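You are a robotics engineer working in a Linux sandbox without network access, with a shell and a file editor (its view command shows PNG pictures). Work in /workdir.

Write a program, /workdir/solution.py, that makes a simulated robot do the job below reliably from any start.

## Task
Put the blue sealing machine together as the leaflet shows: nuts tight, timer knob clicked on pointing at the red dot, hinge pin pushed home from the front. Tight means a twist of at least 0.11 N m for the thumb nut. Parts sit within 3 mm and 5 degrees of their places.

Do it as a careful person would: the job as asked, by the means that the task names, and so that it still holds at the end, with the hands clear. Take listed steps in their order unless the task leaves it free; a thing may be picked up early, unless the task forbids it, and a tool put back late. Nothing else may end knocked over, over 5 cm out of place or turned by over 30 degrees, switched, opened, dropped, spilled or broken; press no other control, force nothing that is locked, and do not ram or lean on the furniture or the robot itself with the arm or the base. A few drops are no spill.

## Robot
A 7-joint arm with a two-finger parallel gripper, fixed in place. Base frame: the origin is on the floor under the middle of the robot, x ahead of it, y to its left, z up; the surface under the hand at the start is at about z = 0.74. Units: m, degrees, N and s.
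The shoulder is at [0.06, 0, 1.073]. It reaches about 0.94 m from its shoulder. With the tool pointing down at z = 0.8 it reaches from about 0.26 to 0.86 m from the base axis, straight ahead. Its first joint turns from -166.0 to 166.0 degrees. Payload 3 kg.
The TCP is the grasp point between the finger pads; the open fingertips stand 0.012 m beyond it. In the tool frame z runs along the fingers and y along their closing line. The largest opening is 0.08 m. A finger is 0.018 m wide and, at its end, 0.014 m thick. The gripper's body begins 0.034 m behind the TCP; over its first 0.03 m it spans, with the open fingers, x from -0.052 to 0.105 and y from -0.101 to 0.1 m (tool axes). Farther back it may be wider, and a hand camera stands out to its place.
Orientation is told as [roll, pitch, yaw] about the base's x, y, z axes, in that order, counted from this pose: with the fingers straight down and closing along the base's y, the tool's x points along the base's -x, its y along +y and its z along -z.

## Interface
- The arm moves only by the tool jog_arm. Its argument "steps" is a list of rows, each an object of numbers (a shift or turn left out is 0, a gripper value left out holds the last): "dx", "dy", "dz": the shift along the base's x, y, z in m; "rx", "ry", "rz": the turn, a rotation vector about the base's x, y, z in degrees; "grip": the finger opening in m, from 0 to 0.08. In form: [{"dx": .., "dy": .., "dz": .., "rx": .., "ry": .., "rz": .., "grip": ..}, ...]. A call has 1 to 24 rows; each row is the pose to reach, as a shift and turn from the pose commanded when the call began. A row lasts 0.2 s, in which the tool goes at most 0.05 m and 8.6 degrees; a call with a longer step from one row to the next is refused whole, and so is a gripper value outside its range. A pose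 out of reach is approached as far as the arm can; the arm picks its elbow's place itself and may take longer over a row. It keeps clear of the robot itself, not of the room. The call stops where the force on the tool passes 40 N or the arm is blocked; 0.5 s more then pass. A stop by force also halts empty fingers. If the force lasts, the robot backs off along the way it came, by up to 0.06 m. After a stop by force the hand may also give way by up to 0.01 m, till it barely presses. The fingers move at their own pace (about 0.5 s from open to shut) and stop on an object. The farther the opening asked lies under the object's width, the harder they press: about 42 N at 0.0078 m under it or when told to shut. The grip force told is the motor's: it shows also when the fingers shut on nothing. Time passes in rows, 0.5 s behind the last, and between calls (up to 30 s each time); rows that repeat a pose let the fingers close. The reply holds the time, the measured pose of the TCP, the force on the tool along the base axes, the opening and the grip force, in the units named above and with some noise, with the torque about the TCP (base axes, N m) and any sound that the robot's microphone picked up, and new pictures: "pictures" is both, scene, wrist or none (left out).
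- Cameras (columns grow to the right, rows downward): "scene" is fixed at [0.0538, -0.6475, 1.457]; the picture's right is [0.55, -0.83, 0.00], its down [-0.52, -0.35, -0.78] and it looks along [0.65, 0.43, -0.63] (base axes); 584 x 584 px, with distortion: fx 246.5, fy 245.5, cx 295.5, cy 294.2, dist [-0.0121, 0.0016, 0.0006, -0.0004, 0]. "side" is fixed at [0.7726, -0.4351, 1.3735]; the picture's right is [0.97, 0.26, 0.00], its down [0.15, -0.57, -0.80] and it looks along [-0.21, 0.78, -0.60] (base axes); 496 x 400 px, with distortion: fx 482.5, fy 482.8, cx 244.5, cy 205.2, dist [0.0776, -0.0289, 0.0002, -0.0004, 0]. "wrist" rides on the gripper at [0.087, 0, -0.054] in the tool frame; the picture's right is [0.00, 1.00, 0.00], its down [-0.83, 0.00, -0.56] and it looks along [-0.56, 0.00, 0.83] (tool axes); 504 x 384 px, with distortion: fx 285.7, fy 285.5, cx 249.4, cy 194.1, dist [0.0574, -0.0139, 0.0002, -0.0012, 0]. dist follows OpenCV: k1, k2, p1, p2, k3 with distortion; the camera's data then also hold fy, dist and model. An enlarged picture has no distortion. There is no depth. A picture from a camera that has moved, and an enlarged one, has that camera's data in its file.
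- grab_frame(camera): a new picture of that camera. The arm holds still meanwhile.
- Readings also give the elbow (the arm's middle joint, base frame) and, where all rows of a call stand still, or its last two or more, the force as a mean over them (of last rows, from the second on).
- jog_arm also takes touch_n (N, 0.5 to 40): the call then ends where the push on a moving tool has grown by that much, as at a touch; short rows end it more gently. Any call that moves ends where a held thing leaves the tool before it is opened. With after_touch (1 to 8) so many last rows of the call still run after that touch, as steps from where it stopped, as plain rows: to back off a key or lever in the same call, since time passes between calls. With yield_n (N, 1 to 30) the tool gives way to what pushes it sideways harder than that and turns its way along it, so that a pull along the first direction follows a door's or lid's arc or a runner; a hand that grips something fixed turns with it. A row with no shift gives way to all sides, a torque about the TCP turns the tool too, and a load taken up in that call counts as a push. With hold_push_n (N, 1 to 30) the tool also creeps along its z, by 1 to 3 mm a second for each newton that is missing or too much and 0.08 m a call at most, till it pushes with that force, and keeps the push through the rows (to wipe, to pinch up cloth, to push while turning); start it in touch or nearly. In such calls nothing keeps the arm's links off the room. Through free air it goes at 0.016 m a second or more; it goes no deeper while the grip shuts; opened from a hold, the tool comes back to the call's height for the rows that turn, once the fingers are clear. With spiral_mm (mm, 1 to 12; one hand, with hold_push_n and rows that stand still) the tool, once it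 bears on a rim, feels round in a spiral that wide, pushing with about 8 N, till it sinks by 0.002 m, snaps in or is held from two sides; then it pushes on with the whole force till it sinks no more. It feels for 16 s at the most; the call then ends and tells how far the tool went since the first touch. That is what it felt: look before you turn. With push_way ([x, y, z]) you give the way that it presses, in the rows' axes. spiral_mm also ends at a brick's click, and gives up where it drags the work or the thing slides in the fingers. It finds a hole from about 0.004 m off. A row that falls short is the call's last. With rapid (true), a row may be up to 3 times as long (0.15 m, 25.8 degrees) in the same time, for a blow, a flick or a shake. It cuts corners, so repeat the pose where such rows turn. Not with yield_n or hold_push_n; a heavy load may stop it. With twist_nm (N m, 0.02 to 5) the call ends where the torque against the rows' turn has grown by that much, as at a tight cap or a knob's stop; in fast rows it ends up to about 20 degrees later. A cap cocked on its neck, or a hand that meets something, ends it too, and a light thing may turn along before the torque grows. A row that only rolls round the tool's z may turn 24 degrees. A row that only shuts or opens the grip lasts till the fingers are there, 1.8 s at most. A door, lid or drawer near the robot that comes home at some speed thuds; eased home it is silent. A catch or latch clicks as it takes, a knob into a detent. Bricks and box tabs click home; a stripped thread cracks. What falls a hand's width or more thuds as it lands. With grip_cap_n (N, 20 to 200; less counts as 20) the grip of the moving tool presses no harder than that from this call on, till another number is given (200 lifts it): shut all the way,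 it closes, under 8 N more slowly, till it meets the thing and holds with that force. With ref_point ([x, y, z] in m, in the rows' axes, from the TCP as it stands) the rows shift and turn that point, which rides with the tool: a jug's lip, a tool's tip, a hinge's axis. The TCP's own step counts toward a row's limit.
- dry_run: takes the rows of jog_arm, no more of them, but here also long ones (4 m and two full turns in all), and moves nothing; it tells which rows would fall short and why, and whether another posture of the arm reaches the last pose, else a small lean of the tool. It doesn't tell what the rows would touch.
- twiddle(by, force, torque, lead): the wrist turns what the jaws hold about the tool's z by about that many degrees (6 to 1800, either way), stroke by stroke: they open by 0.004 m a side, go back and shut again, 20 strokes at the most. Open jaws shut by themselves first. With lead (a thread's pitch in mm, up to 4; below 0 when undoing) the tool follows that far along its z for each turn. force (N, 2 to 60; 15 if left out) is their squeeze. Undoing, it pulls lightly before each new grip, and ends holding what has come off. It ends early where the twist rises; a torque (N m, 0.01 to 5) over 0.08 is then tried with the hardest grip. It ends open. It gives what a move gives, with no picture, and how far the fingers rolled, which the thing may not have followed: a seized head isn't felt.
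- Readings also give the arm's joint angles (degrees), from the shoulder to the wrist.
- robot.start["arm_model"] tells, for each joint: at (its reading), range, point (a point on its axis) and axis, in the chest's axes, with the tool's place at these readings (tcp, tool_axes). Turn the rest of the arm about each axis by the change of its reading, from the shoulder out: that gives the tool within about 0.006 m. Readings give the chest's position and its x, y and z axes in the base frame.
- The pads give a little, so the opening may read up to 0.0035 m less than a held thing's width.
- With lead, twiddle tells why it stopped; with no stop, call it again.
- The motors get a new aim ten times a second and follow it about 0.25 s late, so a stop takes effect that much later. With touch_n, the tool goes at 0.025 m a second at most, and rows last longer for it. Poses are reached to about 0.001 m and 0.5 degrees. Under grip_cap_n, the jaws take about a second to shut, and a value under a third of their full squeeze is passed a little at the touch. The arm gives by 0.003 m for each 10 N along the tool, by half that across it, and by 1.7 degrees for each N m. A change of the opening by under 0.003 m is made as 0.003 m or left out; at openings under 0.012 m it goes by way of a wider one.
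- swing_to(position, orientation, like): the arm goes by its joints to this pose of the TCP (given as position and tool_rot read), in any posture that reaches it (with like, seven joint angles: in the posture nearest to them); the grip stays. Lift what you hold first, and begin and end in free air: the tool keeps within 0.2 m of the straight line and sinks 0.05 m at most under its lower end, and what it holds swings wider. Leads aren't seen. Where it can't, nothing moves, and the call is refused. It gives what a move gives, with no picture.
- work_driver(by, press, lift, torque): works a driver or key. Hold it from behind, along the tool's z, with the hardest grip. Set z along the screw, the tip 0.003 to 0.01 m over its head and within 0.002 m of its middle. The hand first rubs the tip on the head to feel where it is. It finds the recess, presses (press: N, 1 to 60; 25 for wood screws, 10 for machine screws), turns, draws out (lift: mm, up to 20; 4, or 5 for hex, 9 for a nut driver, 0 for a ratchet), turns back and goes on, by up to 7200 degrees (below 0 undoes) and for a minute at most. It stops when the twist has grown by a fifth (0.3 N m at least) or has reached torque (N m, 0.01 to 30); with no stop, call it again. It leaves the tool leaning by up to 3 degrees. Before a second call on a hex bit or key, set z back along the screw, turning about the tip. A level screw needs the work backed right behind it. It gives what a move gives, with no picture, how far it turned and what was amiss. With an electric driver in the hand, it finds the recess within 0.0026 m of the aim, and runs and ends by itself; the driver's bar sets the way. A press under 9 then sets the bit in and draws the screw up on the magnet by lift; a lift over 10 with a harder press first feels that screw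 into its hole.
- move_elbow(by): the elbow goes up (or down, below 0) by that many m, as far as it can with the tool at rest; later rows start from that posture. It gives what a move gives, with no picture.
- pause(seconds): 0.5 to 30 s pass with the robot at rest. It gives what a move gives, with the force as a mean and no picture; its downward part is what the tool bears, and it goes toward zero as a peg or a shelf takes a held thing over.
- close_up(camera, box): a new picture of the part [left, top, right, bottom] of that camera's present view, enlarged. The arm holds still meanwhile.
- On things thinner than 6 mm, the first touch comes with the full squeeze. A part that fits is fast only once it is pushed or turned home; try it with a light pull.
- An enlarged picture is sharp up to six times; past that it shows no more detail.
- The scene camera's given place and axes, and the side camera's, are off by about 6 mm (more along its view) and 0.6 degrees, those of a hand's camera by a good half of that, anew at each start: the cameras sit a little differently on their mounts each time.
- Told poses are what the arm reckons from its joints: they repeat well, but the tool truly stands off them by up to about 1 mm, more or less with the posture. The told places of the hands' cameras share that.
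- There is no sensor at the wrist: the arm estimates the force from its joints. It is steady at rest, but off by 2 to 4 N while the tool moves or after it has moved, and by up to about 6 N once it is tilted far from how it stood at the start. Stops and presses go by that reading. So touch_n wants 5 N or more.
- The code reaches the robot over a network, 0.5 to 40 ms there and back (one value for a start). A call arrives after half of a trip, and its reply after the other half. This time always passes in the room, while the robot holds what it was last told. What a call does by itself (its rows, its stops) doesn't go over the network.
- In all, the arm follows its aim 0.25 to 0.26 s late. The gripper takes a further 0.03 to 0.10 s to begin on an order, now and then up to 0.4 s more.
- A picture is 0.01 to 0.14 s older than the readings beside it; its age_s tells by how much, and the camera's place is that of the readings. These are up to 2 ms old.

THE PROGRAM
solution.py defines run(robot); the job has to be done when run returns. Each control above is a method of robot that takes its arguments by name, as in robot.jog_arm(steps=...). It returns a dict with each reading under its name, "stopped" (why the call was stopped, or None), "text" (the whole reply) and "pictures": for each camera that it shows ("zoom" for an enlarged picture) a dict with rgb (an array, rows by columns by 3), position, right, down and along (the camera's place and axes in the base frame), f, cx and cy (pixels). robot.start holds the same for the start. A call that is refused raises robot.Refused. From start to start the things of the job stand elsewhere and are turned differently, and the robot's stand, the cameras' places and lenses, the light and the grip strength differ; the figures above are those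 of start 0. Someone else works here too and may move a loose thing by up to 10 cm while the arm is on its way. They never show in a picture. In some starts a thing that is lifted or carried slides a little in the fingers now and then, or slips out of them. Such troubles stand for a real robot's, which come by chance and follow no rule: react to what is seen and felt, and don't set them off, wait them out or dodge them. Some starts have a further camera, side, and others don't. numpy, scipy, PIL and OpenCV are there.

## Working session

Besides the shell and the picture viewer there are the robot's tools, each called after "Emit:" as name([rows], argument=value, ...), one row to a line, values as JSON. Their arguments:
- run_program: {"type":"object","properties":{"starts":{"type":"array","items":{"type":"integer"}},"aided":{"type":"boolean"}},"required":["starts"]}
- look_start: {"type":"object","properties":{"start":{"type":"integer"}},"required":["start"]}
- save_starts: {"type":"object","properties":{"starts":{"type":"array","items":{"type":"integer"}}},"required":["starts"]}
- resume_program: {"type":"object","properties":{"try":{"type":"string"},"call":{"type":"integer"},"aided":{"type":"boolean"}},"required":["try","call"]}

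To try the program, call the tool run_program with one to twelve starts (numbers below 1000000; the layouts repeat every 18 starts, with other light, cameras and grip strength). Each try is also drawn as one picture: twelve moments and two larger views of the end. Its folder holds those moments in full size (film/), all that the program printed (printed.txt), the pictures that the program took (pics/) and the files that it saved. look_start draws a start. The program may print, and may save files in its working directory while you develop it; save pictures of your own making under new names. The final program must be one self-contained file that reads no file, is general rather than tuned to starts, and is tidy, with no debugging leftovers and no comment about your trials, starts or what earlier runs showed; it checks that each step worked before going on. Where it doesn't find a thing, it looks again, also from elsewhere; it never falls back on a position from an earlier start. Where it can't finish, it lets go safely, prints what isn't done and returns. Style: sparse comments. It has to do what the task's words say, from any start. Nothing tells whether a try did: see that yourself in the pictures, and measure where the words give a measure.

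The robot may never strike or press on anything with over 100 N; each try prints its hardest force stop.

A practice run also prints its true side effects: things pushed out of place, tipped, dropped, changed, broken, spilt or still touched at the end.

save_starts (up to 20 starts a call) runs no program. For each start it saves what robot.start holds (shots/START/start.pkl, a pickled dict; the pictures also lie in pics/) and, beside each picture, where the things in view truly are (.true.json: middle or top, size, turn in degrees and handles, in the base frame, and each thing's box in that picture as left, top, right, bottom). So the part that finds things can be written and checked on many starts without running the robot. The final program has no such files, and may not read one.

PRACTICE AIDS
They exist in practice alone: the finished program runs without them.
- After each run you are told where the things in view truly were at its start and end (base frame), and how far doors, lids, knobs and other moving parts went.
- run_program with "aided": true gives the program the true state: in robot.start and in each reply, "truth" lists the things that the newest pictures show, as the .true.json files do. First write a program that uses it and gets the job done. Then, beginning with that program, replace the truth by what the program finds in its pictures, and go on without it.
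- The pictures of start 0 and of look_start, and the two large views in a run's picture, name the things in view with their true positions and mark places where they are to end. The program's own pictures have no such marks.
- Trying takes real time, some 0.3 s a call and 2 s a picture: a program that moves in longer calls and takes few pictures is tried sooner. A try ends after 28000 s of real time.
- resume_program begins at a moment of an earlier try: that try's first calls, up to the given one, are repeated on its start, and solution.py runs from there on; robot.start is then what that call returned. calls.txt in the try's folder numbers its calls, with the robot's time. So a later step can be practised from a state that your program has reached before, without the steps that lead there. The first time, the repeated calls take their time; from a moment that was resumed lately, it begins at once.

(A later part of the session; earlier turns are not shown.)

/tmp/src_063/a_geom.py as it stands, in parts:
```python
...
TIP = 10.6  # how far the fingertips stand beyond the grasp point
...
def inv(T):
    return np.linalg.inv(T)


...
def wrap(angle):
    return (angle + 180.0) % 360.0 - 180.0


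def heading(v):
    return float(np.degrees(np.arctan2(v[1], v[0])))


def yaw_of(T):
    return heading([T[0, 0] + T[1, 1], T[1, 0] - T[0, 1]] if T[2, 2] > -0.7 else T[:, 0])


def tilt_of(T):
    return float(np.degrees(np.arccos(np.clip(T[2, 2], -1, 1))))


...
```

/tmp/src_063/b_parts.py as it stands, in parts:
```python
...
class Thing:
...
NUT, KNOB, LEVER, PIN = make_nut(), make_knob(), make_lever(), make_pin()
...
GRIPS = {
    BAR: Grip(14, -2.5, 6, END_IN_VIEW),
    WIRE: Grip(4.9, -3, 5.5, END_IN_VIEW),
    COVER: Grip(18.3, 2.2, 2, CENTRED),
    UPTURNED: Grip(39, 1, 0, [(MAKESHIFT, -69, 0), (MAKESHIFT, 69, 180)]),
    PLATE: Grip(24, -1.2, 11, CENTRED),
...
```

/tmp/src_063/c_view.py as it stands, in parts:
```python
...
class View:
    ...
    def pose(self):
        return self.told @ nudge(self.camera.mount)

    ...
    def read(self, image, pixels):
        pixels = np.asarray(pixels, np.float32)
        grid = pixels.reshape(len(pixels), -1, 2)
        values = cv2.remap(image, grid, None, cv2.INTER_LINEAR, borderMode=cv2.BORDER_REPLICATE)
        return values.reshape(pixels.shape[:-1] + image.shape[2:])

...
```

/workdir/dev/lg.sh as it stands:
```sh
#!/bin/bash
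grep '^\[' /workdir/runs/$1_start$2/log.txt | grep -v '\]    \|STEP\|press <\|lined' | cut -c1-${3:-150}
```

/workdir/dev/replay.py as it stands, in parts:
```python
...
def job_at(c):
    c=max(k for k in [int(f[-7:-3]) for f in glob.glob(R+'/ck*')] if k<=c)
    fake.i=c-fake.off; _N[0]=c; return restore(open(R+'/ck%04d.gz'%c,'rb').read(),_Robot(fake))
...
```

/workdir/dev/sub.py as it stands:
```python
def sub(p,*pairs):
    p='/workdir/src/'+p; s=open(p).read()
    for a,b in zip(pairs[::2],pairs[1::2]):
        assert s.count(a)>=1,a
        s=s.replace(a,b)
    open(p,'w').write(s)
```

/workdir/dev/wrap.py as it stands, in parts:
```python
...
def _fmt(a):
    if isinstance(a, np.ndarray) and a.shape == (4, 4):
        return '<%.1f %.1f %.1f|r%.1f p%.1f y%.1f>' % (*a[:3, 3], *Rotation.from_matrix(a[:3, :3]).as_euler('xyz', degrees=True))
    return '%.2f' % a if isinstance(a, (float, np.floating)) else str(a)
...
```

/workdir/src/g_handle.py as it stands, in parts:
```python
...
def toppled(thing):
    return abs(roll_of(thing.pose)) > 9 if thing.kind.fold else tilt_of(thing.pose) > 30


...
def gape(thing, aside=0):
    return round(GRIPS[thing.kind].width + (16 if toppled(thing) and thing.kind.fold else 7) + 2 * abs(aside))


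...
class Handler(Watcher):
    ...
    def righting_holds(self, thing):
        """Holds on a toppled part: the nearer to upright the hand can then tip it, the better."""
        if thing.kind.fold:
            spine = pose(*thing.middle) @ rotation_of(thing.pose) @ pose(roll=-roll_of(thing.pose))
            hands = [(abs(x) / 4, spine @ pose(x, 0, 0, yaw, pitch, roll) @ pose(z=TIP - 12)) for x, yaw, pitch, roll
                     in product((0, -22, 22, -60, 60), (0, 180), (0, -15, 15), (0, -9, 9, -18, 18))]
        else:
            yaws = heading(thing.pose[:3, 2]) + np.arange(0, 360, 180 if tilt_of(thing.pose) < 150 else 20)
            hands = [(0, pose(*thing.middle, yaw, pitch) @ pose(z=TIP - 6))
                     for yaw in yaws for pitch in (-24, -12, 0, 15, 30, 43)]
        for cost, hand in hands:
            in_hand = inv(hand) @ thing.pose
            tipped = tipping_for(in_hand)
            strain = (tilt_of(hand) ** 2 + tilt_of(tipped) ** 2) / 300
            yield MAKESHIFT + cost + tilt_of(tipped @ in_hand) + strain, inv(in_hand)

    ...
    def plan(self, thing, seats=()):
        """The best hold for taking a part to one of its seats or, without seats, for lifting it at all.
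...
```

```bash
cd /workdir; sed -n 284,320p src/g_handle.py; cat src/e_arm.py; cat dev/replay.py; cat /tmp/t7.py; cat dev/sub.py
```

```text
                   for aside in ((0, -12, 12, -24, 24) if thing.kind.fold == 180 else (0,))]
        bounds = [cost + self.awkwardness(thing.pose @ pose(y=aside) @ hold) for cost, hold, aside in options]
        best = 45 if seats else np.inf, None
        for k in np.argsort(bounds):
            if bounds[k] < best[0]:
                cost, hold, aside = options[k]
                hold = self.unhindered(thing, hold)
                cost += self.effort(thing, thing.pose, hold, aside)
                cost += self.best_seat(thing, hold, seats)[0] if seats and cost < best[0] else 0
                best = cheapest([best, (cost, (hold, aside))])
        return best[1]

    def take(self, thing, view, hold, aside):
        arm, kind, width = self.arm, thing.kind, GRIPS[thing.kind].width
        self.travel(raised(thing.pose @ pose(y=aside) @ hold, 38), grip=gape(thing, aside))
        views = self.views_of(apply(thing.pose @ hold, [0, 0, -8]), size=60) + [view]
        sigma = [1.5, 1.5, 1.2, 0.5, 0.5, 1.0 if kind.fold or toppled(thing) else 0.01]
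        T, share = locate(views, kind, thing.pose, sigma, self.bodies(thing))
        if locate(views[:-1], kind, T, np.full(6, 0.3), self.bodies(thing))[1] < (0.25 if share > 0.35 else 0.6):
            self.lose(thing, thing.middle)
            raise Trouble(f"the {kind.name} doesn't show as it should")
        T = T if kind.fold else untwisted(T, thing.pose) if toppled(thing) else T
        thing.pose = T
        target = T @ pose(y=aside) @ self.unhindered(thing, hold)
        grounded = apply(target, self.cloud()[:, :3])[:, 2].min() < self.table + 1
        self.misses.append(target)
        arm.move(raised(target, 20), speed=100)
        if arm.move(raised(target, -4 * grounded), speed=8 if grounded else 20, touch=7, free=False) or grounded:
            if gap(arm.hand, target)[0] > 5:
                raise Trouble(f"the fingers met something beside the {kind.name}")
            arm.move(raised(arm.goal, arm.hand[2, 3] - arm.goal[2, 3] + (0.25 if kind is WIRE else 0.6)), free=False)
        arm.grip(0)
        note('take',kind.name,'hold',hold,aside,'err',inv(target)@arm.hand,arm.opening,arm.reply['finger_force'],'slack',arm.slack(target))
        square = abs(arm.opening + 0.9 - width) < 2.4
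        if not (square or toppled(thing) and arm.opening > 2):
            raise Trouble(f"the fingers didn't close on the {kind.name}")
        self.misses.pop()


# ---------------------------------------------------------------- the arm

class Trouble(Exception):
    """A step did not go as planned; the caller looks again and retries."""


class Bump(Trouble):
    """The arm ran into something."""


class Missing(Trouble):
    """A part can't be found anywhere."""


class Arm:
    """Moves the hand frame: origin between the pads, z up the fingers, camera on the -x side."""

    LENS = (-86.6, 0.0, 54.2)

    def __init__(self, robot):
        self.robot = robot
        self.camera, self.pads = Camera(), np.zeros(3)
        self.heard, self.bias = "", np.zeros(3)
        self.take(robot.start)
        lens = View(robot.start["pictures"]["wrist"], self.camera).told
        self.bias = lens[:3, 3] - apply(self.told, self.LENS)
        self.take(robot.start)
        self.from_lens = inv(lens) @ self.told
        self.resync()
        model = robot.start["arm_model"]
        joints = np.array(model["point"]) * 1000
        self.shoulder = joints[1] + np.array(robot.start["chest position"]) * 1000
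        self.stretch = np.linalg.norm(joints[3] - joints[1]) + np.linalg.norm(joints[4] - joints[3])
        to_wrist = joints[4] - np.array(model["tcp"]) * 1000
        self.wrist_up = abs(to_wrist @ model["axis"][6])
        self.wrist_aside = np.linalg.norm(np.cross(to_wrist, model["axis"][6]))

    def take(self, reply):
        roll, pitch, yaw = reply["tool_rot"]
        self.told = pose(*np.array(reply["position"]) * 1000 + self.bias, yaw, pitch, roll)
        self.opening = reply["grip_width"] * 1000
        self.force = np.array(reply["wrist_force"], float)
        self.heard += reply["text"] + "\n"
        self.reply = reply
        return reply

    def snapped(self):
        return bool(re.search(r"heard:.*(snap|click)", self.heard))

    def resync(self):
        self.aim, self.averaged = self.told.copy(), 0

    @property
    def hand(self):
        return self.told @ pose(*self.pads)

    @property
    def goal(self):
        return self.aim @ pose(*self.pads)

    def bearing(self, point):
        return heading(point[:2] - self.shoulder[:2])

    def twist(self, T):
        """The hand's yaw from its bearing, unwrapped over the range of the last joint."""
        return wrap(yaw_of(T) - self.bearing(T[:3, 3]) - 45) + 45

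    def slack(self, T):
        """How much farther the arm could stretch at this pose."""
        back = apply(inv(T), self.shoulder) - [0, 0, self.wrist_up]
        return self.stretch - np.hypot(np.hypot(*back[:2]) - self.wrist_aside, back[2])

    def between(self, A, B, speed, rate=6.0):
        bearings = self.bearing(A[:3, 3]), self.bearing(B[:3, 3])
        yaw = self.twist(B) - self.twist(A) + wrap(bearings[1] - bearings[0])
        leans = [turn_between(pose(yaw=yaw_of(T)), T) for T in (A, B)]
        turn = np.hypot(yaw, np.linalg.norm(leans[1] - leans[0]))
        rows = max(1, int(np.ceil(max(gap(A, B)[0] / (0.2 * speed), turn / rate))))
        path = []
        for s in np.arange(1, rows + 1) / rows:
            s -= 0.04 * np.sin(2 * np.pi * s)
            T = nudge([0, 0, 0, *(leans[0] + s * (leans[1] - leans[0]))]) @ pose(yaw=yaw_of(A) + s * yaw)
            T[:3, 3] = A[:3, 3] + s * (B[:3, 3] - A[:3, 3])
            path.append(T @ pose(*-self.pads))
        return path

    def path(self, targets, speed, rate=6.0):
        return [T for A, B in zip([self.goal, *targets], targets) for T in self.between(A, B, speed, rate)]

    def row(self, T):
        values = np.r_[(T[:3, 3] - self.aim[:3, 3]) / 1000, turn_between(self.aim, T)]
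        return dict(zip(("dx", "dy", "dz", "rx", "ry", "rz"), map(float, values)))

    def jog(self, rows, **options):
        try:
            return self.take(self.robot.jog_arm(steps=rows, **options))["stopped"]
        except self.robot.Refused as refusal:
            raise Trouble(str(refusal)) from refusal

    def move(self, *targets, speed=150.0, grip=None, touch=None, free=True, dwell=0, spin=False):
        """Goes through the targets at `speed` mm/s, setting the grip past the first of several.

        True if a touch of `touch` N ended the move.
        """
        path = self.path(targets, speed, 20.1 if spin else 6.0)
        path += path[-1:] * dwell
        grip_from = len(self.path(targets[:1], speed)) if len(targets) > 1 else 0
        options = {"touch_n": touch} if touch else {"rapid": True} if spin else {}
        while path:
            leg, path = path[:24], path[24:]
            rows = [self.row(T) for T in leg]
            if grip is not None and 0 <= grip_from < len(rows):
                rows[grip_from]["grip"] = min(grip / 1000, 0.08)
            grip_from -= len(rows)
            stopped = self.jog(rows, **options)
            if stopped and touch and "as was asked" in stopped:
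                places = np.array([T[:3, 3] for T in [self.aim] + leg])
                line = np.linspace(places[:-1], places[1:], 30).reshape(-1, 3)
                nearest = np.linalg.norm(line - self.told[:3, 3], axis=1).argmin()
                self.aim = leg[nearest % len(leg)].copy()
                self.aim[:3, 3] = line[nearest]
                self.averaged = min(self.averaged, 3)
                return True
            if stopped:
                self.resync()
                raise (Bump if re.search("limit|blocked", stopped) else Trouble)(stopped)
            self.aim = leg[-1]
        if free:
            # The commanded pose is never told: keep the record of it on the mean of the readings.
            self.averaged = 1 if gap(self.aim, self.told)[0] > 2.5 else min(self.averaged + 1, 8)
            shift = (self.told[:3, 3] - self.aim[:3, 3]) / self.averaged
            self.aim = displaced(self.aim, [*shift, *turn_between(self.aim, self.told) / self.averaged])
        return False

    def settle(self, target):
        """Goes to a nearby pose and trims what friction leaves of the error."""
        self.move(target, speed=25, dwell=1)
        for _ in range(2):
            error = target[:3, 3] - self.hand[:3, 3]
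            if np.linalg.norm(error) > 0.45:
                self.move(pose(*0.7 * error) @ self.goal, free=False, dwell=1)

    def feel_down(self):
        """Bears lightly on a rim and circles until the held part sinks in."""
        self.jog([{"dz": 0.0}] * 3, hold_push_n=6, spiral_mm=3, push_way=[0, 0, -1])
        note('feel',self.reply['stopped'],self.force)
        self.resync()

    def sweep(self, poses, shut, opening):
        self.grip(shut)
        self.move(*poses, spin=True, free=False)
        self.grip(opening)

    def loosen(self, shifts, openings):
        """Opens the fingers step by step while the hand goes through these shifts."""
        self.jog([dict(self.row(pose(*shift) @ self.aim), grip=opening / 1000)
                  for shift, opening in zip(shifts, openings)])
        note('loosen',self.reply['stopped'],self.force,self.opening)
        self.resync()

    def grip(self, opening):
        """Sets the opening, easing upward if the fingertips catch on what is under them."""
        for _ in range(3):
            stopped = self.jog([{"grip": float(np.clip(opening / 1000, 0, 0.08))}])
            if stopped:
                self.resync()
            if not stopped or "limit" not in stopped:
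                return
            self.move(raised(self.goal, 0.3), free=False)

    def look(self):
        picture = self.robot.grab_frame(camera="wrist")["pictures"]["wrist"]
        return View(picture, self.camera, self.from_lens @ pose(*self.pads), self.opening)

    def zoom(self, view, point, size):
        """An enlarged picture, `size` mm wide, round a point of the present view."""
        frame = np.array([view.width, view.height])
        half = view.focal[0] * size / 2 / max(apply(inv(view.pose), point)[2], 20)
        half = np.clip(half / view.width, 1 / 12, 0.45) * frame
        middle = np.clip(view.project(point), half, frame - half)
        box = [int(round(v)) for v in np.r_[middle - half, middle + half]]
        picture = self.robot.close_up(camera="wrist", box=box)["pictures"]["zoom"]
        return View(picture, self.camera, self.from_lens @ pose(*self.pads), self.opening)
# usage: exec after setting RUN; gives job_at(call), view_at(call)
import os,glob,pickle
R=f'/workdir/runs/{RUN}'; os.makedirs('/tmp/w',exist_ok=True); os.chdir('/tmp/w')
exec(open('/workdir/dev/lib.py').read()); exec(open('/workdir/dev/wrap.py').read()); _LOG=sys.stdout
class Fake:
    Refused=type('Refused',(Exception,),{})
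    def __init__(s):
        f=open(R+'/replies.pkl','rb'); s.start=pickle.load(f); s.L=[]
        P=[p for p in sorted(glob.glob(R+'/pics/*.png'),key=lambda p:int(p.split('/')[-1].split('_')[0])) if not p.split('/')[-1].startswith('000_')]
        try:
            while True: s.L.append(pickle.load(f))
        except EOFError: pass
        W=[p for e in s.L for p in e[2]['pictures'].values()]
        for p,fn in zip(W,P[-len(W):]): p['file']=fn
        s.off=min([int(f[-7:-3]) for f in glob.glob(R+'/ck*')]) if 'arm_model' not in s.start or 'b64decode' in open(R+'/solution.py').read() else 0; s.i=0
    def get(s,i):
        n,k,r=s.L[i]
        for p in r['pictures'].values(): p['rgb']=cv2.imread(p['file'])[:,:,::-1]
        return n,k,r
    def __getattr__(s,name):
        def call(**k):
            n,_,r=s.get(s.i); s.i+=1; assert n==name,('diverged',s.i+s.off,n,name); return r
        return call
fake=Fake()
def job_at(c):
    c=max(k for k in [int(f[-7:-3]) for f in glob.glob(R+'/ck*')] if k<=c)
    fake.i=c-fake.off; _N[0]=c; return restore(open(R+'/ck%04d.gz'%c,'rb').read(),_Robot(fake))
def view_at(job,c):
    n,k,r=fake.get(c-1-fake.off); a=job.arm
    o=next(e[2]['grip_width'] for e in fake.L[c-1-fake.off::-1] if 'grip_width' in e[2])*1000
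    return View(list(r['pictures'].values())[0],a.camera,a.from_lens@pose(*a.pads),o)
RUN='073_start314'; exec(open('/workdir/dev/replay.py').read())
j=job_at(746); t=j.all_of(HOLDER)[0]; seat=j.steps[0][2][0]
print(_fmt(j.base.pose),[_fmt(l.pose) for l in j.all_of(LEAFLET)], j.plan(t,[seat]))
out=[]
for c,h in j.holds(t):
    h=j.unhindered(t,h); hh=inv(squared(PIN,inv(h))); r=[]
    for back in (0,3,PIN_TRAVEL):
        T=j.base.pose@seat@pose(-back)@hh; cl=hand_skin(gape(t)); b=cl[:,3]>3
        r+=[j.arm.slack(T),j.room(T,cl[b],[t]),j.room(raised(T,.8),cl[~b],[t])]
    if abs(roll_of(h))<1 and -100<j.arm.twist(T)<190: print(c,_fmt(h),round(j.arm.twist(T)),np.array(r))
def sub(p,*pairs):
    p='/workdir/src/'+p; s=open(p).read()
    for a,b in zip(pairs[::2],pairs[1::2]):
        assert s.count(a)>=1,a
        s=s.replace(a,b)
    open(p,'w').write(s)
```

```bash
cd /workdir; ls runs | tail -14; dev/lg.sh 073 321 200 | tail -40
```

```text
072_start302
072_start310
073_start309
073_start312
073_start313
073_start314
073_start315
073_start316
073_start317
073_start318
073_start319
073_start320
073_start321
073_start322
[517 t678] confirm thumb nut <688.6 42.5 741.4|r-0.0 p-0.0 y-0.0> 0.89 <688.5 42.3 741.8|r-0.0 p-0.0 y-3.4> 0.89
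[524 t690] take thumb nut hold <0.2 -0.9 14.5|r0.0 p12.0 y-75.0> 0 err <-0.5 -0.3 -0.1|r-0.1 p0.2 y-0.2> 16.40 39.00 slack 158.96
[525 t691] TROUBLE stopped in row 4: the held thing left the tool; the commanded pose is now the measured one
[528 t698] candidate thumb nut <689.0 42.5 750.1|r154.2 p90.0 y168.9> 0.79
[534 t707] study thumb nut <689.1 42.9 749.2|r106.7 p89.9 y117.8> [0.27, 0.24, 0.99, 0.26, 0.24, 0.99, 0.36]
[537 t712] confirm thumb nut <689.2 43.0 749.3|r91.6 p89.9 y102.3> 0.92
[537 t712] TROUBLE the thumb nut can't be taken as it lies
[540 t717] candidate thumb nut <689.0 42.6 750.1|r-179.6 p90.0 y-165.0> 0.81
[546 t727] study thumb nut <689.2 42.9 749.7|r38.2 p89.9 y49.3> [0.22, 0.22, 0.95, 0.26, 0.22, 0.95, 0.35]
[549 t732] confirm thumb nut <689.1 43.1 749.7|r33.2 p89.9 y44.0> 0.93
[549 t732] TROUBLE the thumb nut can't be taken as it lies
[552 t737] candidate thumb nut <688.9 42.5 750.1|r-5.4 p90.0 y9.0> 0.81
[558 t746] study thumb nut <689.2 43.0 749.3|r70.8 p89.9 y81.8> [0.26, 0.24, 0.97, 0.26, 0.23, 0.97, 0.33]
[561 t751] confirm thumb nut <689.5 42.7 749.4|r62.6 p89.9 y73.3> 0.92
[561 t751] TROUBLE the thumb nut can't be taken as it lies
[564 t756] candidate thumb nut <688.4 42.5 750.7|r177.9 p90.0 y-170.5> 0.73
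[570 t765] study thumb nut <689.3 42.9 749.5|r64.9 p89.9 y76.0> [0.28, 0.26, 0.96, 0.29, 0.23, 0.97, 0.33]
[573 t770] confirm thumb nut <689.2 42.9 749.5|r53.1 p89.9 y63.8> 0.92
[573 t770] TROUBLE the thumb nut can't be taken as it lies
[576 t776] candidate thumb nut <689.1 42.2 749.8|r173.5 p90.0 y-172.3> 0.79
[582 t785] study thumb nut <689.3 42.9 749.3|r159.7 p89.9 y171.0> [0.26, 0.22, 0.96, 0.26, 0.23, 0.96, 0.34]
[585 t790] confirm thumb nut <689.3 42.9 749.3|r152.6 p89.9 y163.4> 0.92
[585 t790] TROUBLE the thumb nut can't be taken as it lies
[590 t799] candidate thumb nut <688.5 39.5 750.0|r178.0 p90.0 y-155.8> 0.42
[596 t809] study thumb nut <689.2 42.8 749.5|r87.9 p89.9 y98.9> [0.26, 0.22, 1.0, 0.24, 0.23, 1.0, 0.34]
[599 t814] confirm thumb nut <689.0 42.9 749.5|r69.9 p89.9 y80.6> 0.92
[599 t814] TROUBLE the thumb nut can't be taken as it lies
[602 t819] candidate thumb nut <688.6 43.2 750.2|r175.7 p90.0 y-175.1> 0.81
[608 t829] study thumb nut <689.3 42.8 749.1|r47.0 p90.0 y58.1> [0.25, 0.23, 0.98, 0.24, 0.21, 0.99, 0.33]
[611 t834] confirm thumb nut <689.2 43.0 749.2|r42.0 p90.0 y52.7> 0.91
[611 t834] TROUBLE the thumb nut can't be taken as it lies
[614 t838] candidate thumb nut <689.3 42.5 749.8|r-0.5 p90.0 y14.2> 0.73
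[620 t847] study thumb nut <689.2 43.0 749.2|r54.9 p89.9 y65.8> [0.26, 0.23, 0.98, 0.26, 0.23, 0.99, 0.34]
[623 t852] confirm thumb nut <689.0 43.0 749.3|r52.3 p89.9 y63.0> 0.92
[623 t852] TROUBLE the thumb nut can't be taken as it lies
[626 t857] candidate thumb nut <688.6 43.0 750.3|r177.4 p90.0 y-173.3> 0.74
[632 t867] study thumb nut <689.3 43.0 749.7|r31.4 p89.9 y42.3> [0.25, 0.2, 0.95, 0.24, 0.2, 0.93, 0.34]
[635 t872] confirm thumb nut <688.9 42.9 749.7|r25.2 p89.9 y35.9> 0.91
[635 t872] TROUBLE the thumb nut can't be taken as it lies
[637 t874] end 1610.55 181.12
```

```bash
cd /workdir; cat > /tmp/t8.py <<'E'
RUN='073_start321'; exec(open('/workdir/dev/replay.py').read())
j=job_at(537)
print('base',_fmt(j.base.pose))
for t in j.things: print(t.kind.name,t.fitted,_fmt(inv(j.base.pose)@t.pose))
T=pose(689.2,43,749.3,102.3,89.9,91.6)
print(_fmt(inv(j.base.pose)@T), (inv(j.base.pose)@T)[:3,2])
E
python /tmp/t8.py; ls runs/073_start321/pics | sed -n 1,400p | tail -90 | head -20; sed -n 1,110p src/f_bench.py
```

```text
base <692.3 205.1 799.6|r-0.1 p-0.0 y-98.1>
base False <0.0 -0.0 0.0|r-0.0 p0.0 y0.0>
leaflet False <-158.3 102.6 -58.2|r0.0 p0.1 y14.9>
pin block False <205.6 -174.8 -32.2|r0.0 p-0.1 y85.1>
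clamp plate True <0.0 25.5 1.1|r0.0 p0.0 y180.0>
clamp plate True <-0.0 -25.5 1.1|r0.0 p0.0 y180.0>
insulating bar True <0.0 -0.0 0.0|r0.0 p0.0 y180.0>
wire cover True <0.0 -0.0 0.0|r0.0 p0.0 y180.0>
heating wire True <-0.0 -0.0 5.0|r0.0 p0.0 y180.0>
thumb nut True <55.0 25.5 4.1|r-0.0 p0.0 y0.0>
thumb nut True <-55.0 25.5 4.1|r-0.0 p0.0 y0.0>
thumb nut True <-55.0 -25.5 4.1|r-0.0 p0.0 y0.0>
timer knob False <140.9 129.4 -58.9|r0.0 p0.1 y-58.8>
pressing arm False <-105.2 -124.1 -40.1|r0.0 p-0.0 y-60.5>
<160.9 19.9 -50.3|r59.5 p89.9 y168.3> [-0.32  0.95  0.  ]
490_zoom.json
490_zoom.png
507_wrist.json
507_wrist.png
508_zoom.json
508_zoom.png
526_wrist.json
526_wrist.png
527_zoom.json
527_zoom.png
541_wrist.json
541_wrist.png
542_zoom.json
542_zoom.png
554_wrist.json
554_wrist.png
555_zoom.json
555_zoom.png
557_wrist.json
557_wrist.png


# ---------------------------------------------------------------- the work place

class Bench:
    """Keeps track of where things are, and takes the hand safely among them."""

    CARRY = 135.0
    CLUTTER = 32.0

    def __init__(self, robot):
        self.arm = Arm(robot)
        self.table = TABLE
        self.things, self.base = [], None
        self.walls, self.caution = [], 0.0
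        self.held, self.in_hand = None, None
        self.cells = np.dstack(np.meshgrid(*[np.arange(-1100, 1100, 5.0)] * 2))
        self.bare = np.zeros(self.cells.shape[:2], np.uint8)

    def all_of(self, kind):
        return [thing for thing in self.things if thing.kind is kind]

    def bodies(self, *but):
        held = [] if self.held in (None, *but) else [(self.held.kind.shape, self.arm.hand @ self.in_hand)]
        return held + [thing.body for thing in self.things if thing not in (self.held, *but)]

    def note_bare_table(self, view):
        warm, yellow, light = np.moveaxis(hues(view.rgb) - np.float32(view.camera.wood), 2, 0)
        rough = cv2.morphologyEx(light, cv2.MORPH_GRADIENT, np.ones((3, 3))) > 0.3
        wood = (np.abs(cv2.blur(warm, (3, 3))) + np.abs(cv2.blur(yellow, (3, 3))) < 0.17) & ~rough & view.clear
        points = np.dstack([self.cells, np.full(self.bare.shape, self.table)])
        pixels = view.project(points)
        near = np.linalg.norm(points - view.pose[:3, 3], axis=2) < 700
        bare = pick_pixels(wood, pixels) & view.inside(pixels) & near
        self.bare |= cv2.erode(cv2.medianBlur(np.uint8(bare), 3), np.ones((5, 5)))

    def is_bare(self, points):
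        return pick_pixels(self.bare, (points[..., :2] - self.cells[0, 0]) / 5) > 0

    def walls_in(self, views):
        """Straight borders of the table that face the robot, each as an outward normal and an offset."""
        points = np.c_[self.cells.reshape(-1, 2), np.full(self.bare.size, self.table)]
        votes = np.zeros(len(points))
        for view in views:
            seen = np.linalg.norm(points - view.pose[:3, 3], axis=1) < 900
            seen[seen] = view.shows(points[seen], self.bodies(), 4)
            votes[seen] += tint(view, "grey", points[seen]) - 0.4
        points, grey = points[votes != 0, :2] - self.arm.shoulder[:2], votes[votes != 0] > 0
        walls = []
        while len(walls) < 3:
            lines = []
            for normal in ring(1, 0, 720)[:, :2]:
                distance = (points @ normal).clip(0, 1499).astype(int)
                beyond = [np.bincount(distance[side], minlength=1500)[::-1].cumsum()[::-1] for side in (grey, ~grey)]
                merit = (beyond[0][:-80] - beyond[0][80:] - 3 * beyond[1][:-80])[250:]
                lines.append((merit.max(), normal, 250 + merit.argmax()))
            merit, normal, distance = max(lines, key=lambda line: line[0])
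            note('wall',merit,normal,distance+normal@self.arm.shoulder[:2])
            if merit < 450:
                break
            walls.append((normal, distance + normal @ self.arm.shoulder[:2]))
            points, grey = (a[points @ normal < distance - 5] for a in (points, grey))
        return walls

    def room(self, T, cloud, but=()):
        """The least clearance of a cloud of points, carried at T, from the walls, the table and all on it."""
        points, bulky = apply(T, cloud[:, :3]), cloud[:, 3] > 3
        need = cloud[:, 3] + self.caution * bulky
        least = (points[:, 2] - self.table - self.CLUTTER * (bulky & ~self.is_bare(points)) - need).min()
        for normal, offset in self.walls:
            least = min(least, (offset - points[:, :2] @ normal - need).min())
        for thing in self.things:
            near = np.linalg.norm(points - thing.middle, axis=1) < 0.7 * thing.kind.size + 30
            if thing in (self.held, *but) or not near.any():
                continue
            local = apply(inv(thing.pose), points[near])
            for normals, offsets in thing.kind.shape.solids:
                upper = normals @ thing.pose[2, :3] > -0.3
                least = min(least, ((local @ normals[upper].T - offsets[upper]).max(1) - need[near]).min())
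        return least

    def within_reach(self, T, slack=8):
        return self.arm.slack(T) > slack and -100 < self.arm.twist(T) < 190 and self.radius(T) > 260

    def radius(self, T):
        return float(np.linalg.norm(T[:2, 3] - self.arm.shoulder[:2]))

    def drawn_in(self, T, by):
        return pose(*(by * unit(self.arm.shoulder[:2] - T[:2, 3]))) @ T

    def cloud(self):
        cloud = hand_skin(round(self.arm.opening))
        if self.held is None:
            return cloud
        points = apply(self.in_hand, self.held.kind.shape.points[::3])
        return np.vstack([cloud, np.c_[points, np.full(len(points), 3.0)]])

    def aloft(self, T):
        """The pose above T, drawn in if need be, in which the hand clears everything but the leaflet."""
        lowest = apply(T, self.cloud()[:, :3])[:, 2].min()
        T = raised(T, max(0.0, self.table + self.CARRY - 15 - lowest))
        while self.arm.slack(T) < 6:
            T = self.drawn_in(T, 2)
        return T

    def travel(self, T, grip=None):
        """Rises, goes over to T round the leaflet and comes down to it."""
        arm, cloud = self.arm, self.cloud()
        up, over = self.aloft(arm.goal), self.aloft(T)
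        for inward in (0, 50, 100, 170, 250):
```

View /workdir/runs/073_start321/pics/554_wrist.png

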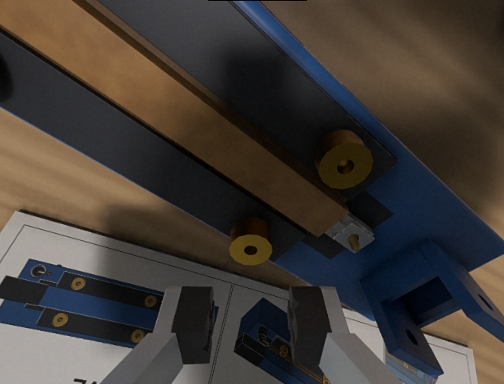

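```bash
cd /workdir; sed -n 110,231p src/f_bench.py; sed -n 120,238p src/b_parts.py
```

```text
        for inward in (0, 50, 100, 170, 250):
            way = [up] + [self.drawn_in(P, min(inward, self.radius(P) - 330)) for P in (up, over) if inward] + [over]
            poses = [P for A, B in zip(way, way[1:]) for P in arm.between(A, B, 100)]
            if min(self.room(P, cloud) for P in poses) > min(3, self.room(up, cloud), self.room(over, cloud)) - 2:
                break
        way = [B for A, B in zip(way, way[1:] + [T]) if max(gap(A, B)) > 0.01]
        arm.move(up, *way or [T], speed=170, grip=grip, dwell=1)

    # ------------------------------------------------------------ looking

    def freed(self, T):
        while self.radius(T) > 300 and (self.arm.slack(T) < 15 or self.room(T, hand_skin(80)) < 5):
            T = self.drawn_in(T, 8)
        return T

    def lookout(self, bearing, pitch=10, radius=540):
        T = pose(*self.arm.shoulder[:2], self.table + 340, bearing) @ pose(radius, pitch=pitch)
        self.travel(self.freed(T), grip=None if self.held else 80)
        return self.arm.look()

    def viewpoint(self, point, height, yaw):
        """A free pose near the one that shows a point from this height, the camera facing along yaw."""
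        T = pose(point[0], point[1], point[2] + height, yaw) @ pose(87 - 0.5 * (height + 54))
        T[2, 3] = max(T[2, 3], self.table + self.CARRY)
        return self.freed(T)

    def sighted(self, views, kind, level, least, radius=420):
        things, lies = [], [raised(kind.lies[0], self.table + level)]
        for view in views:
            eye = view.pose
            ahead = eye[:3, 3] + eye[:3, 2] * min((self.table - eye[2, 3]) / eye[2, 2], 560)
            others = self.bodies(*self.all_of(kind))
            things += detect(view, kind, lies, ahead, radius, others, 7)
        return [thing for thing in distinct(things) if thing.merit > least]

    def refit(self, views, thing, sigma):
        others = self.bodies(thing)
        thing.pose, share = locate(views, thing.kind, thing.pose, sigma, others)
        thing.merit = share * np.sqrt(np.mean([colour_merit(view, thing.kind, thing.pose, others) for view in views]))

    def blue_bearing(self):
        view = View(self.arm.robot.start["pictures"]["scene"], Camera())
        points = np.c_[self.cells.reshape(-1, 2), np.full(self.bare.size, self.table + 40)]
        points = points[(np.abs(np.hypot(*points[:, :2].T) - 650) < 300) & (points[:, 0] > 0)]
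        points = points[tint(view, "blue", points) > 0.8]
        return float(np.median([self.arm.bearing(p) for p in points])) if len(points) > 30 else 0.0

    def find_base(self):
        first = self.blue_bearing()
        for turn in (0, -15, 15, -35, 35, -55, 55):
            view = self.lookout(np.clip(first + turn, -100, 100))
            self.arm.camera.wood = wood_of([view])
            found = self.sighted([view], BASE, 0, 0.36)
            if found:
                return found[0]
            self.walls += self.walls_in([view])
        raise Trouble("the base is nowhere to be seen")

    def find_leaflet(self, bearing):
        for turn in (0, 20, -20):
            view = self.lookout(bearing + turn, -28, 470)
            rough = self.sighted([view], LEAFLET, 0, 0, 330)[:4]
            refined = [copy(guess) for guess in rough]
            for guess, doubt in product(refined, (30, 10)):
                guess.pose = pose(*guess.pose[:2, 3], self.table, yaw_of(guess.pose))
                self.refit([view], guess, [doubt, doubt, 3, 0.3, 0.3, doubt / 4])
            self.things += [guess for guess in distinct(rough + refined)[:1] if guess.merit > 0.3]
            if self.all_of(LEAFLET):
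                break
        return view

    def calibrate(self, distant):
        """Learns how the camera sits on the hand from the base, seen from several sides, and the fingers."""
        arm, base, camera, views = self.arm, self.base, self.arm.camera, []
        for twist, height in ((170, 150), (85, 110), (-80, 150), (0, 100)):
            self.travel(self.viewpoint(base.middle, height, arm.bearing(base.middle) + twist))
            views.append(arm.look())
        fits = [(view, *locate([view], BASE, base.pose, [6, 6, 4, 0.6, 0.6, 0.8])) for view in views + distant]
        marks = [(view, *view.edges_of(BASE.shape, T)[:2]) for view, T, share in fits if share > 0.6]
        if len(marks) < 3:
            raise Trouble("the base can't be measured")
        views += [arm.zoom(views[-1], apply(arm.hand, [-9, side * (arm.opening / 2 + 7), 0]), 45) for side in (-1, 1)]
        of_fingers, edges = [copy(view) for view in views], finger_edges(arm.opening)
        for view in of_fingers:
            view.fingers = []
        first = pose(*base.pose[:2, 3], self.table + BED, yaw_of(base.pose))
        sigma = np.array([4, 4, 7, 0.5, 0.5, 0.5, 10, 10, 1.5, 0.08, 0.08, 2, 0.7, 0.7, 0.7])

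        def sights(x, fingers=True):
            camera.mount, base.pose = x[:6], first @ nudge(x[6:12])
            return ([(view, *base.body, ()) for view, _, _ in marks]
                    + [(view, edges, view.hand @ pose(*x[12:]), ()) for view in of_fingers if fingers])

        def misses(x):
            sights(x, False)
            return np.concatenate([x / sigma] + [(view.project(apply(base.pose, local)) - pixels).ravel() / 4
                                                 for view, local, pixels in marks])

        # Raising base and camera together changes little, so the fit is begun at several heights.
        rough, upward = least_squares(misses, 0 * sigma).x, np.r_[views[0].told[2, :3], np.eye(12)[5]]
        x = max((adjust(sights, sigma, (2.2, 2.0, 1.5, 1.0, 0.6, 0.5), rough + rise * upward)
                 for rise in (-3, -1.5, 0, 1.5, 3)), key=lambda fit: fit[1])[0]
        sights(x)
        camera.doubt, arm.pads, self.table = 1.5, arm.pads + x[12:], base.pose[2, 3] - BED
        note('calib',camera.mount,arm.pads,[round(f[2],2) for f in fits],base.pose)

    def survey(self):
        self.things = []
        self.base = self.find_base()
        self.things.append(self.base)
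        bearing = self.arm.bearing(self.base.middle)
        ahead = self.find_leaflet(bearing)
        views = [self.lookout(bearing + turn) for turn in (-25, 0, 25)]
        self.arm.camera.wood = wood_of(views)
        self.calibrate(views)
        for leaflet in self.all_of(LEAFLET):
            self.refit([ahead], leaflet, [8, 8, 2, 0.1, 0.1, 1.5])
        self.walls = self.walls_in(views + [ahead])
        for view in views:
            self.note_bare_table(view)
        for kind, level, number in STOCK:
            self.things += self.sighted(views, kind, level, 0.35)[:number]
    s.circle((0, 0, 15), 2.8).circle((0, 0, 0), 2.8)
    probes = [("brass", ring(6.3, 14)), ("brass", ring(6, 6)), ("-brass", ring(16, 8))]
    return Kind("thumb nut", s, ("brass", (5.5, 0, 13), 22), probes, 0, (1.5, 15),
                [pose(), pose(z=15, roll=180), pose(z=8.7, pitch=90)], (180,))


def make_knob():
    """The pointer runs along -x."""
    s = Shape(1).rod((0, 0, 0), 15, 9.49).circle((0, 0, 17), 7.9, n=24)
    s.circle((0, 0, 15), 9.49, n=36).circle((0, 0, 0), 9.49, n=36).circle((0, 0, 0), 3.3)
    probes = [("black", ring(6.5, 12)), ("black", ring(6, 5)), ("-black", ring(17, 9))]
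    return Kind("timer knob", s, ("black", (0, 0, 4), 22), probes, 0, (1.5, 15),
                [pose(), pose(z=17, roll=180), pose(z=9.45, pitch=90)], (180,))


def lever_body():
    """Origin on the hinge axis, x toward the black grip."""
    s = Shape(4).box(-17, 17, -14, 14, -10.5, 10, posts=True).outline(-17, 17, -14, 14, -10.5)
    s.circle((0, -14, 0), 3.5, 1, 12).circle((0, 14, 0), 3.5, 1, 12).block(-10, 10, -10, 10, -20, -10)
    for x0, x1, y, z, r in (17, 235, 13.9, 10, 2.4), (235, 290, 14.4, 10.9, 3.4):
        s.block(x0, x1, -y, y, -z, z, r).outline(x0, x1, -y, y, z, r).outline(x0, x1, -y, y, 2 * r - z, r)
    return s


def make_lever():
    probes = [("blue", along(0, 220, (0,), 8, 4)), ("dark", along(243, 283, (-6, 6), 8, 3)),
              ("blue", along(-11, 228, (-9, 9), 8, 8)), ("-blue", along(0, 220, (-26, 26), 4, 6))]
    return Kind("pressing arm", lever_body(), ("blue", (136, 0, 8), 40), probes, 360, (4, 2), [pose(z=20)], (-33, 33))


def make_fallen_lever(roll):
    """On its side or back, where its foot and its rubber pad show; z is up as it lies."""
    s = lever_body().block(-11, 11, -14, 14, -19.5, -10.5).outline(-11, 11, -14, 14, -19.5)
    for y, z in (6, -15), (4.5, -19.3):
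        s.block(68, 222, -y, y, z, -10).line((68, y, z), (222, y, z)).line((68, -y, z), (222, -y, z))
    lying = pose(roll=roll)
    half, colour, top, flank = (10.3, "grey", 18, 11) if roll == 180 else (14.3, "blue", 13, 5)
    probes = [(colour, along(76, 214, (0,), top, 4)), ("dark", along(243, 283, (-5, 5), half, 3)),
              ("grey", apply(lying, along(76, 214, (3 * lying[2, 1],), -18, 10))),
              ("blue", along(-5, 228, (-flank, flank), half, 8)), ("-blue", along(20, 220, (-26, 26), 4, 6))]
    kind = Kind("pressing arm", s.turned(lying), (colour, (136, 0, top), 40), probes, 360, (3, 1), [pose(z=half)])
    kind.middle[1:] = 0
    return kind


def make_pin():
    """Origin under the head, x toward the tip."""
    s = Shape().button(-14, 0, 8, 1).rod((0, 0, 0), 37, 3, 0, 0.7).circle((46, 0, 0), 0.9, 0, 8)
    probes = [("red", along(-12, -3, (-5, 0, 5), 3, 3)), ("-red", along(-22, 8, (-14, 14), 0, 3))]
    return Kind("hinge pin", s, ("red", (-7.5, 0, 3), 20), probes, 360, (2, 12), [pose(z=8, pitch=7.5)])


def make_holder(with_pin):
    """The pin's block, in the frame of the pin."""
    s = Shape(2).box(1.3, 31.3, -16, 16, -24, 14.4, posts=True).box(-13.9, 46.3, -25, 25, -27, -24.2)
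    s.outline(-13.9, 46.3, -25, 25, -27)
    if with_pin:
        s.button(-14, 0, 8, 1).rod((31, 0, 0), 6, 3, 0)
    probes = [("red", along(-12, -6, (-3, 0, 3), 7.3, 2)), ("-red", along(6, 26, (-11, 0, 11), 15, 3)),
              ("-grey", along(6, 26, (-11, 0, 11), 15, 3)), ("grey", along(-10, 42, (-21, 21), -24, 4))]
    return Kind("pin block", s, ("red", (-9, 0, 5), 20), probes, 360, (2, 8), [pose(z=27)])


def make_leaflet():
    """Origin on the middle of the lower edge, y pointing behind it."""
    top = np.array([0, 151, 265])
    s = Shape(8).line((-211, 0, 1), (211, 0, 1)).line(top - (211, 0, 0), top + (211, 0, 0))
    s.line((-211, 0, 1), top - (211, 0, 0)).line((211, 0, 1), top + (211, 0, 0))
    normals = np.vstack([np.eye(3), -np.eye(3), unit([0, -265, 151])])
    s.solids.append((normals, np.array([211, 190, 265, 211, 0, 0, 0.0])))

    def across(x, heights, n):
        return np.vstack([along(-x, x, (z * top[1] / top[2],), z, n) for z in heights])

    probes = [("pale", across(203, (15, 45, 70), 2)), ("-grey", across(226, (10, 40, 65), 2)),
              ("-pale", along(-200, 200, (-14,), 0, 2)),
              ("pale", across(200, (251,), 9)), ("pale", across(200, (105,), 9))]
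    return Kind("leaflet", s, ("pale", (0, 143, 251), None), probes, 360, (8, 3), [pose()])


BASE, BAR, WIRE, COVER, PLATE = make_base(), make_bar(), make_wire(), make_cover(), make_plate()
NUT, KNOB, LEVER, PIN = make_nut(), make_knob(), make_lever(), make_pin()
HOLDER, EMPTY_HOLDER, LEAFLET = make_holder(True), make_holder(False), make_leaflet()
UPTURNED = make_upturned_cover()
COVER.forms = UPTURNED.forms = [COVER, UPTURNED]
PAD_LEFT, PAD_RIGHT, PAD_UP = (make_fallen_lever(roll) for roll in (90, -90, 180))
LEVER.forms = PAD_LEFT.forms = PAD_RIGHT.forms = PAD_UP.forms = [LEVER, PAD_LEFT, PAD_RIGHT, PAD_UP]

# The loose parts, with their height above the table and their number.
STOCK = [(LEVER, 0, 1), (HOLDER, 0, 1), (PLATE, RAILS, 2), (BAR, RAILS, 1),
         (COVER, RAILS, 1), (WIRE, RAILS, 1), (NUT, 0, 4), (KNOB, 0, 1)]

# width between the pads; height of the fingertips on the part; how far above its seat it may be let go;
# holds as (cost, x on the part, yaw), of which those from MAKESHIFT up only serve to fetch a part nearer.
Grip = namedtuple("Grip", "width depth drop holds")
MAKESHIFT = 20
AROUND = [(0, 0, yaw) for yaw in range(0, 360, 15)]
ANYWHERE = [(MAKESHIFT + abs(x) / 10, x, yaw) for x in (-69, -60, -22, 0, 22, 60, 69) for yaw in (0, 180)]
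END_IN_VIEW = [(0, -22, 0), (0, 22, 180)] + ANYWHERE
CENTRED = [(0, -6, 0), (0, 6, 180), (3, -22, 0), (3, 22, 180)] + ANYWHERE
GRIPS = {
    BAR: Grip(14, -2.5, 6, END_IN_VIEW),
    WIRE: Grip(4.9, -3, 5.5, END_IN_VIEW),
    COVER: Grip(18.3, 2.2, 2, CENTRED),
    UPTURNED: Grip(39, 1, 0, [(MAKESHIFT, -69, 0), (MAKESHIFT, 69, 180)]),
    PLATE: Grip(24, -1.2, 11, CENTRED),
    NUT: Grip(17.6, 4, 5, AROUND),
    KNOB: Grip(18.9, 6, 1, [(0, 0, yaw) for yaw in np.arange(11.25, 360, 22.5)]),
    LEVER: Grip(27.8, -5, 1, [(0, 163, 180), (3, 97, 0)]
                + [(MAKESHIFT + abs(x - 137) / 8, x, yaw) for x in (100, 137, 175) for yaw in (0, 180)]),
    PAD_LEFT: Grip(20.8, 6.3, 0, [(MAKESHIFT, 137, 0), (MAKESHIFT, 137, 180)]),
    PAD_UP: Grip(12, 13.5, 0, [(MAKESHIFT, 137, 0), (MAKESHIFT, 137, 180)]),
    PIN: Grip(16, -6, 0, [(2, -11, 0), (0, -11, 180), (5, -13, 0), (3, -13, 180)]),
}
GRIPS[HOLDER], GRIPS[PAD_RIGHT] = GRIPS[PIN], GRIPS[PAD_LEFT]
PIN_TRAVEL = 51

# For the fallen pressing arm: how far the hand can tip it, and the y of the edges that it may roll over.
TRIPS = {PAD_LEFT: (35, [15.9]), PAD_RIGHT: (35, [-15.9]), PAD_UP: (37, [14.2, -14.2])}
```

```bash
cd /workdir; cp -r src /tmp/src_073; cat > /tmp/e1.py <<'E'
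exec(open('dev/sub.py').read())
sub('g_handle.py',
'''            yaws = heading(thing.pose[:3, 2]) + np.arange(0, 360, 180 if tilt_of(thing.pose) < 150 else 20)
            hands = [(0, pose(*thing.middle, yaw, pitch) @ pose(z=TIP - 6))
                     for yaw in yaws for pitch in (-24, -12, 0, 15, 30, 43)]
''',
'''            axis, on_side = heading(thing.pose[:3, 2]), tilt_of(thing.pose) < 150
            hands = [(2 * abs(roll) + 50 * on_side * (bool(turn % 180) + bool(turn % 90)),
                      pose(*thing.middle, axis + turn, pitch, roll) @ pose(z=TIP - 6)) for turn, pitch, roll
                     in product(range(0, 360, 18), (-24, -12, 0, 15, 30, 43), (0, -18, 18))]
''',
'''(16 if toppled(thing) and thing.kind.fold else 7)''','''(7 if not toppled(thing) else 16 if thing.kind.fold else 10)''')
sub('g_handle.py',
'''    return round(GRIPS[thing.kind].width + (7 if not toppled(thing) else 16 if thing.kind.fold else 10) + 2 * abs(aside))''',
'''    spare = 7 if not toppled(thing) else 16 if thing.kind.fold else 10
    return round(GRIPS[thing.kind].width + spare + 2 * abs(aside))''')
E
python /tmp/e1.py; dev/mk.sh; cat > /tmp/t8.py <<'E'
RUN='073_start321'; exec(open('/workdir/dev/replay.py').read())
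import time
j=job_at(537)
t=Thing(NUT,pose(689.2,43,749.3,102.3,89.9,91.6)); j.things.append(t)
t0=time.time(); w=j.plan(t); print(w and (_fmt(inv(j.base.pose)@t.pose@w[0]),w[1]),time.time()-t0)
for name,pts in (('end',[(132+d,0) for d in (10,15,22,30,45,70)]),('sideA',[(40,44+d) for d in (10,15,22,30,45,70)]),('sideB',[(40,-44-d) for d in (10,15,22,30,45,70)])):
  for x,y in pts:
    row=[]
    for yaw in range(0,180,30):
        t.pose=j.base.pose@pose(x,y,-50.3,yaw)@pose(pitch=90)@pose(z=-7.5)
        w=j.plan(t)
        if w:
            H=t.pose@w[0]; row.append('%4d/%3d'%(wrap(yaw_of(H)-heading(t.pose[:3,2])),tilt_of(H)))
        else: row.append('   -    ')
    print(name,x,y,row)
E
python /tmp/t8.py; cat /tmp/exp4.py | cut -c1-200
```

```text
('<159.6 27.4 -45.9|r0.1 p15.0 y18.9>', 0) 0.1776750087738037
end 142 0 ['-180/ 24', '   -    ', '   -    ', '  90/ 24', '   -    ', '   -    ']
end 147 0 ['-180/ 24', ' 162/ 23', ' -54/ 43', '  90/ 24', '  72/ 24', '-144/ 15']
end 154 0 ['-180/ 24', '   0/ 29', ' -54/ 43', '  90/ 24', ' -90/ 29', '-144/ 15']
end 162 0 ['-180/ 24', '   0/ 42', '  90/ 23', '  90/ 24', ' -90/ 29', '   0/ 23']
end 177 0 ['-180/ 24', '   0/ 42', '  90/ 12', '  90/ 11', ' -90/ 15', '   0/ 12']
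end 202 0 ['-180/ 24', '   0/ 42', '   0/ 42', '  90/  0', '  90/  0', '   0/ 15']
sideA 40 54 ['   -    ', '   -    ', '   -    ', '   -    ', '   -    ', '   -    ']
sideA 40 59 ['  90/ 14', '   -    ', '   -    ', '   0/ 15', '   -    ', '   -    ']
sideA 40 66 ['  90/ 14', '  54/ 14', '  36/ 15', '   0/ 15', ' -36/ 15', ' -54/ 14']
sideA 40 74 ['  90/ 14', '  54/ 14', '  18/ 15', '   0/ 15', ' -36/ 15', ' -72/ 15']
sideA 40 89 ['  72/ 14', '   -    ', '-162/ 12', ' 162/ 12', '   -    ', ' -72/ 15']
sideA 40 114 ['-108/ 15', '-126/ 15', '-162/ 15', ' 162/ 15', ' 144/ 15', ' 108/ 15']
sideB 40 -54 [' -90/ 43', '   -    ', '   -    ', '-180/ 42', '   -    ', '   -    ']
sideB 40 -59 [' -90/ 30', '-126/ 30', '-144/ 30', '-180/ 15', ' 144/ 29', ' -53/ 23']
sideB 40 -66 ['  90/ 24', '-108/ 29', '-144/ 15', '-180/ 15', ' 144/ 29', ' 108/ 42']
sideB 40 -74 ['  90/ 24', '  72/ 24', '-144/ 15', '-180/ 15', ' 144/ 15', ' -72/ 23']
sideB 40 -89 ['  90/ 12', ' -90/ 43', '-180/ 42', '-180/ 15', '-180/ 42', '  90/ 42']
sideB 40 -114 ['  90/  0', '  90/ 12', '-180/ 15', '   0/ 15', '-180/ 14', '  90/ 15']
def run(robot):
    r=robot.jog_arm(steps=[{'dz':0.0}],pictures='both'); r['arm_model']={'point': [[0.06, 0.0, 0.0], [0.06, 0.0, 0.0], [-0.0714, -0.0044, 0.2874], [0.0036, -0.001, 0.3217], [0.3807, 0.0149, 0.213], [0
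    robot.start=r
    j=Job(robot); j.survey()
    j.things=[t for t in j.things if t.kind not in (BAR,WIRE,COVER)]
    for k,z in ((BAR,0),(WIRE,5)):
        t=Thing(k,j.base.pose@pose(z=z)); t.fitted=True; j.things.append(t)
    j.last_seen[COVER.name]=j.base.middle
    j.steps=j.steps[2:3]
    try: j.assemble()
    except Trouble as t: print('gave up',t)
    j.withdraw()
```

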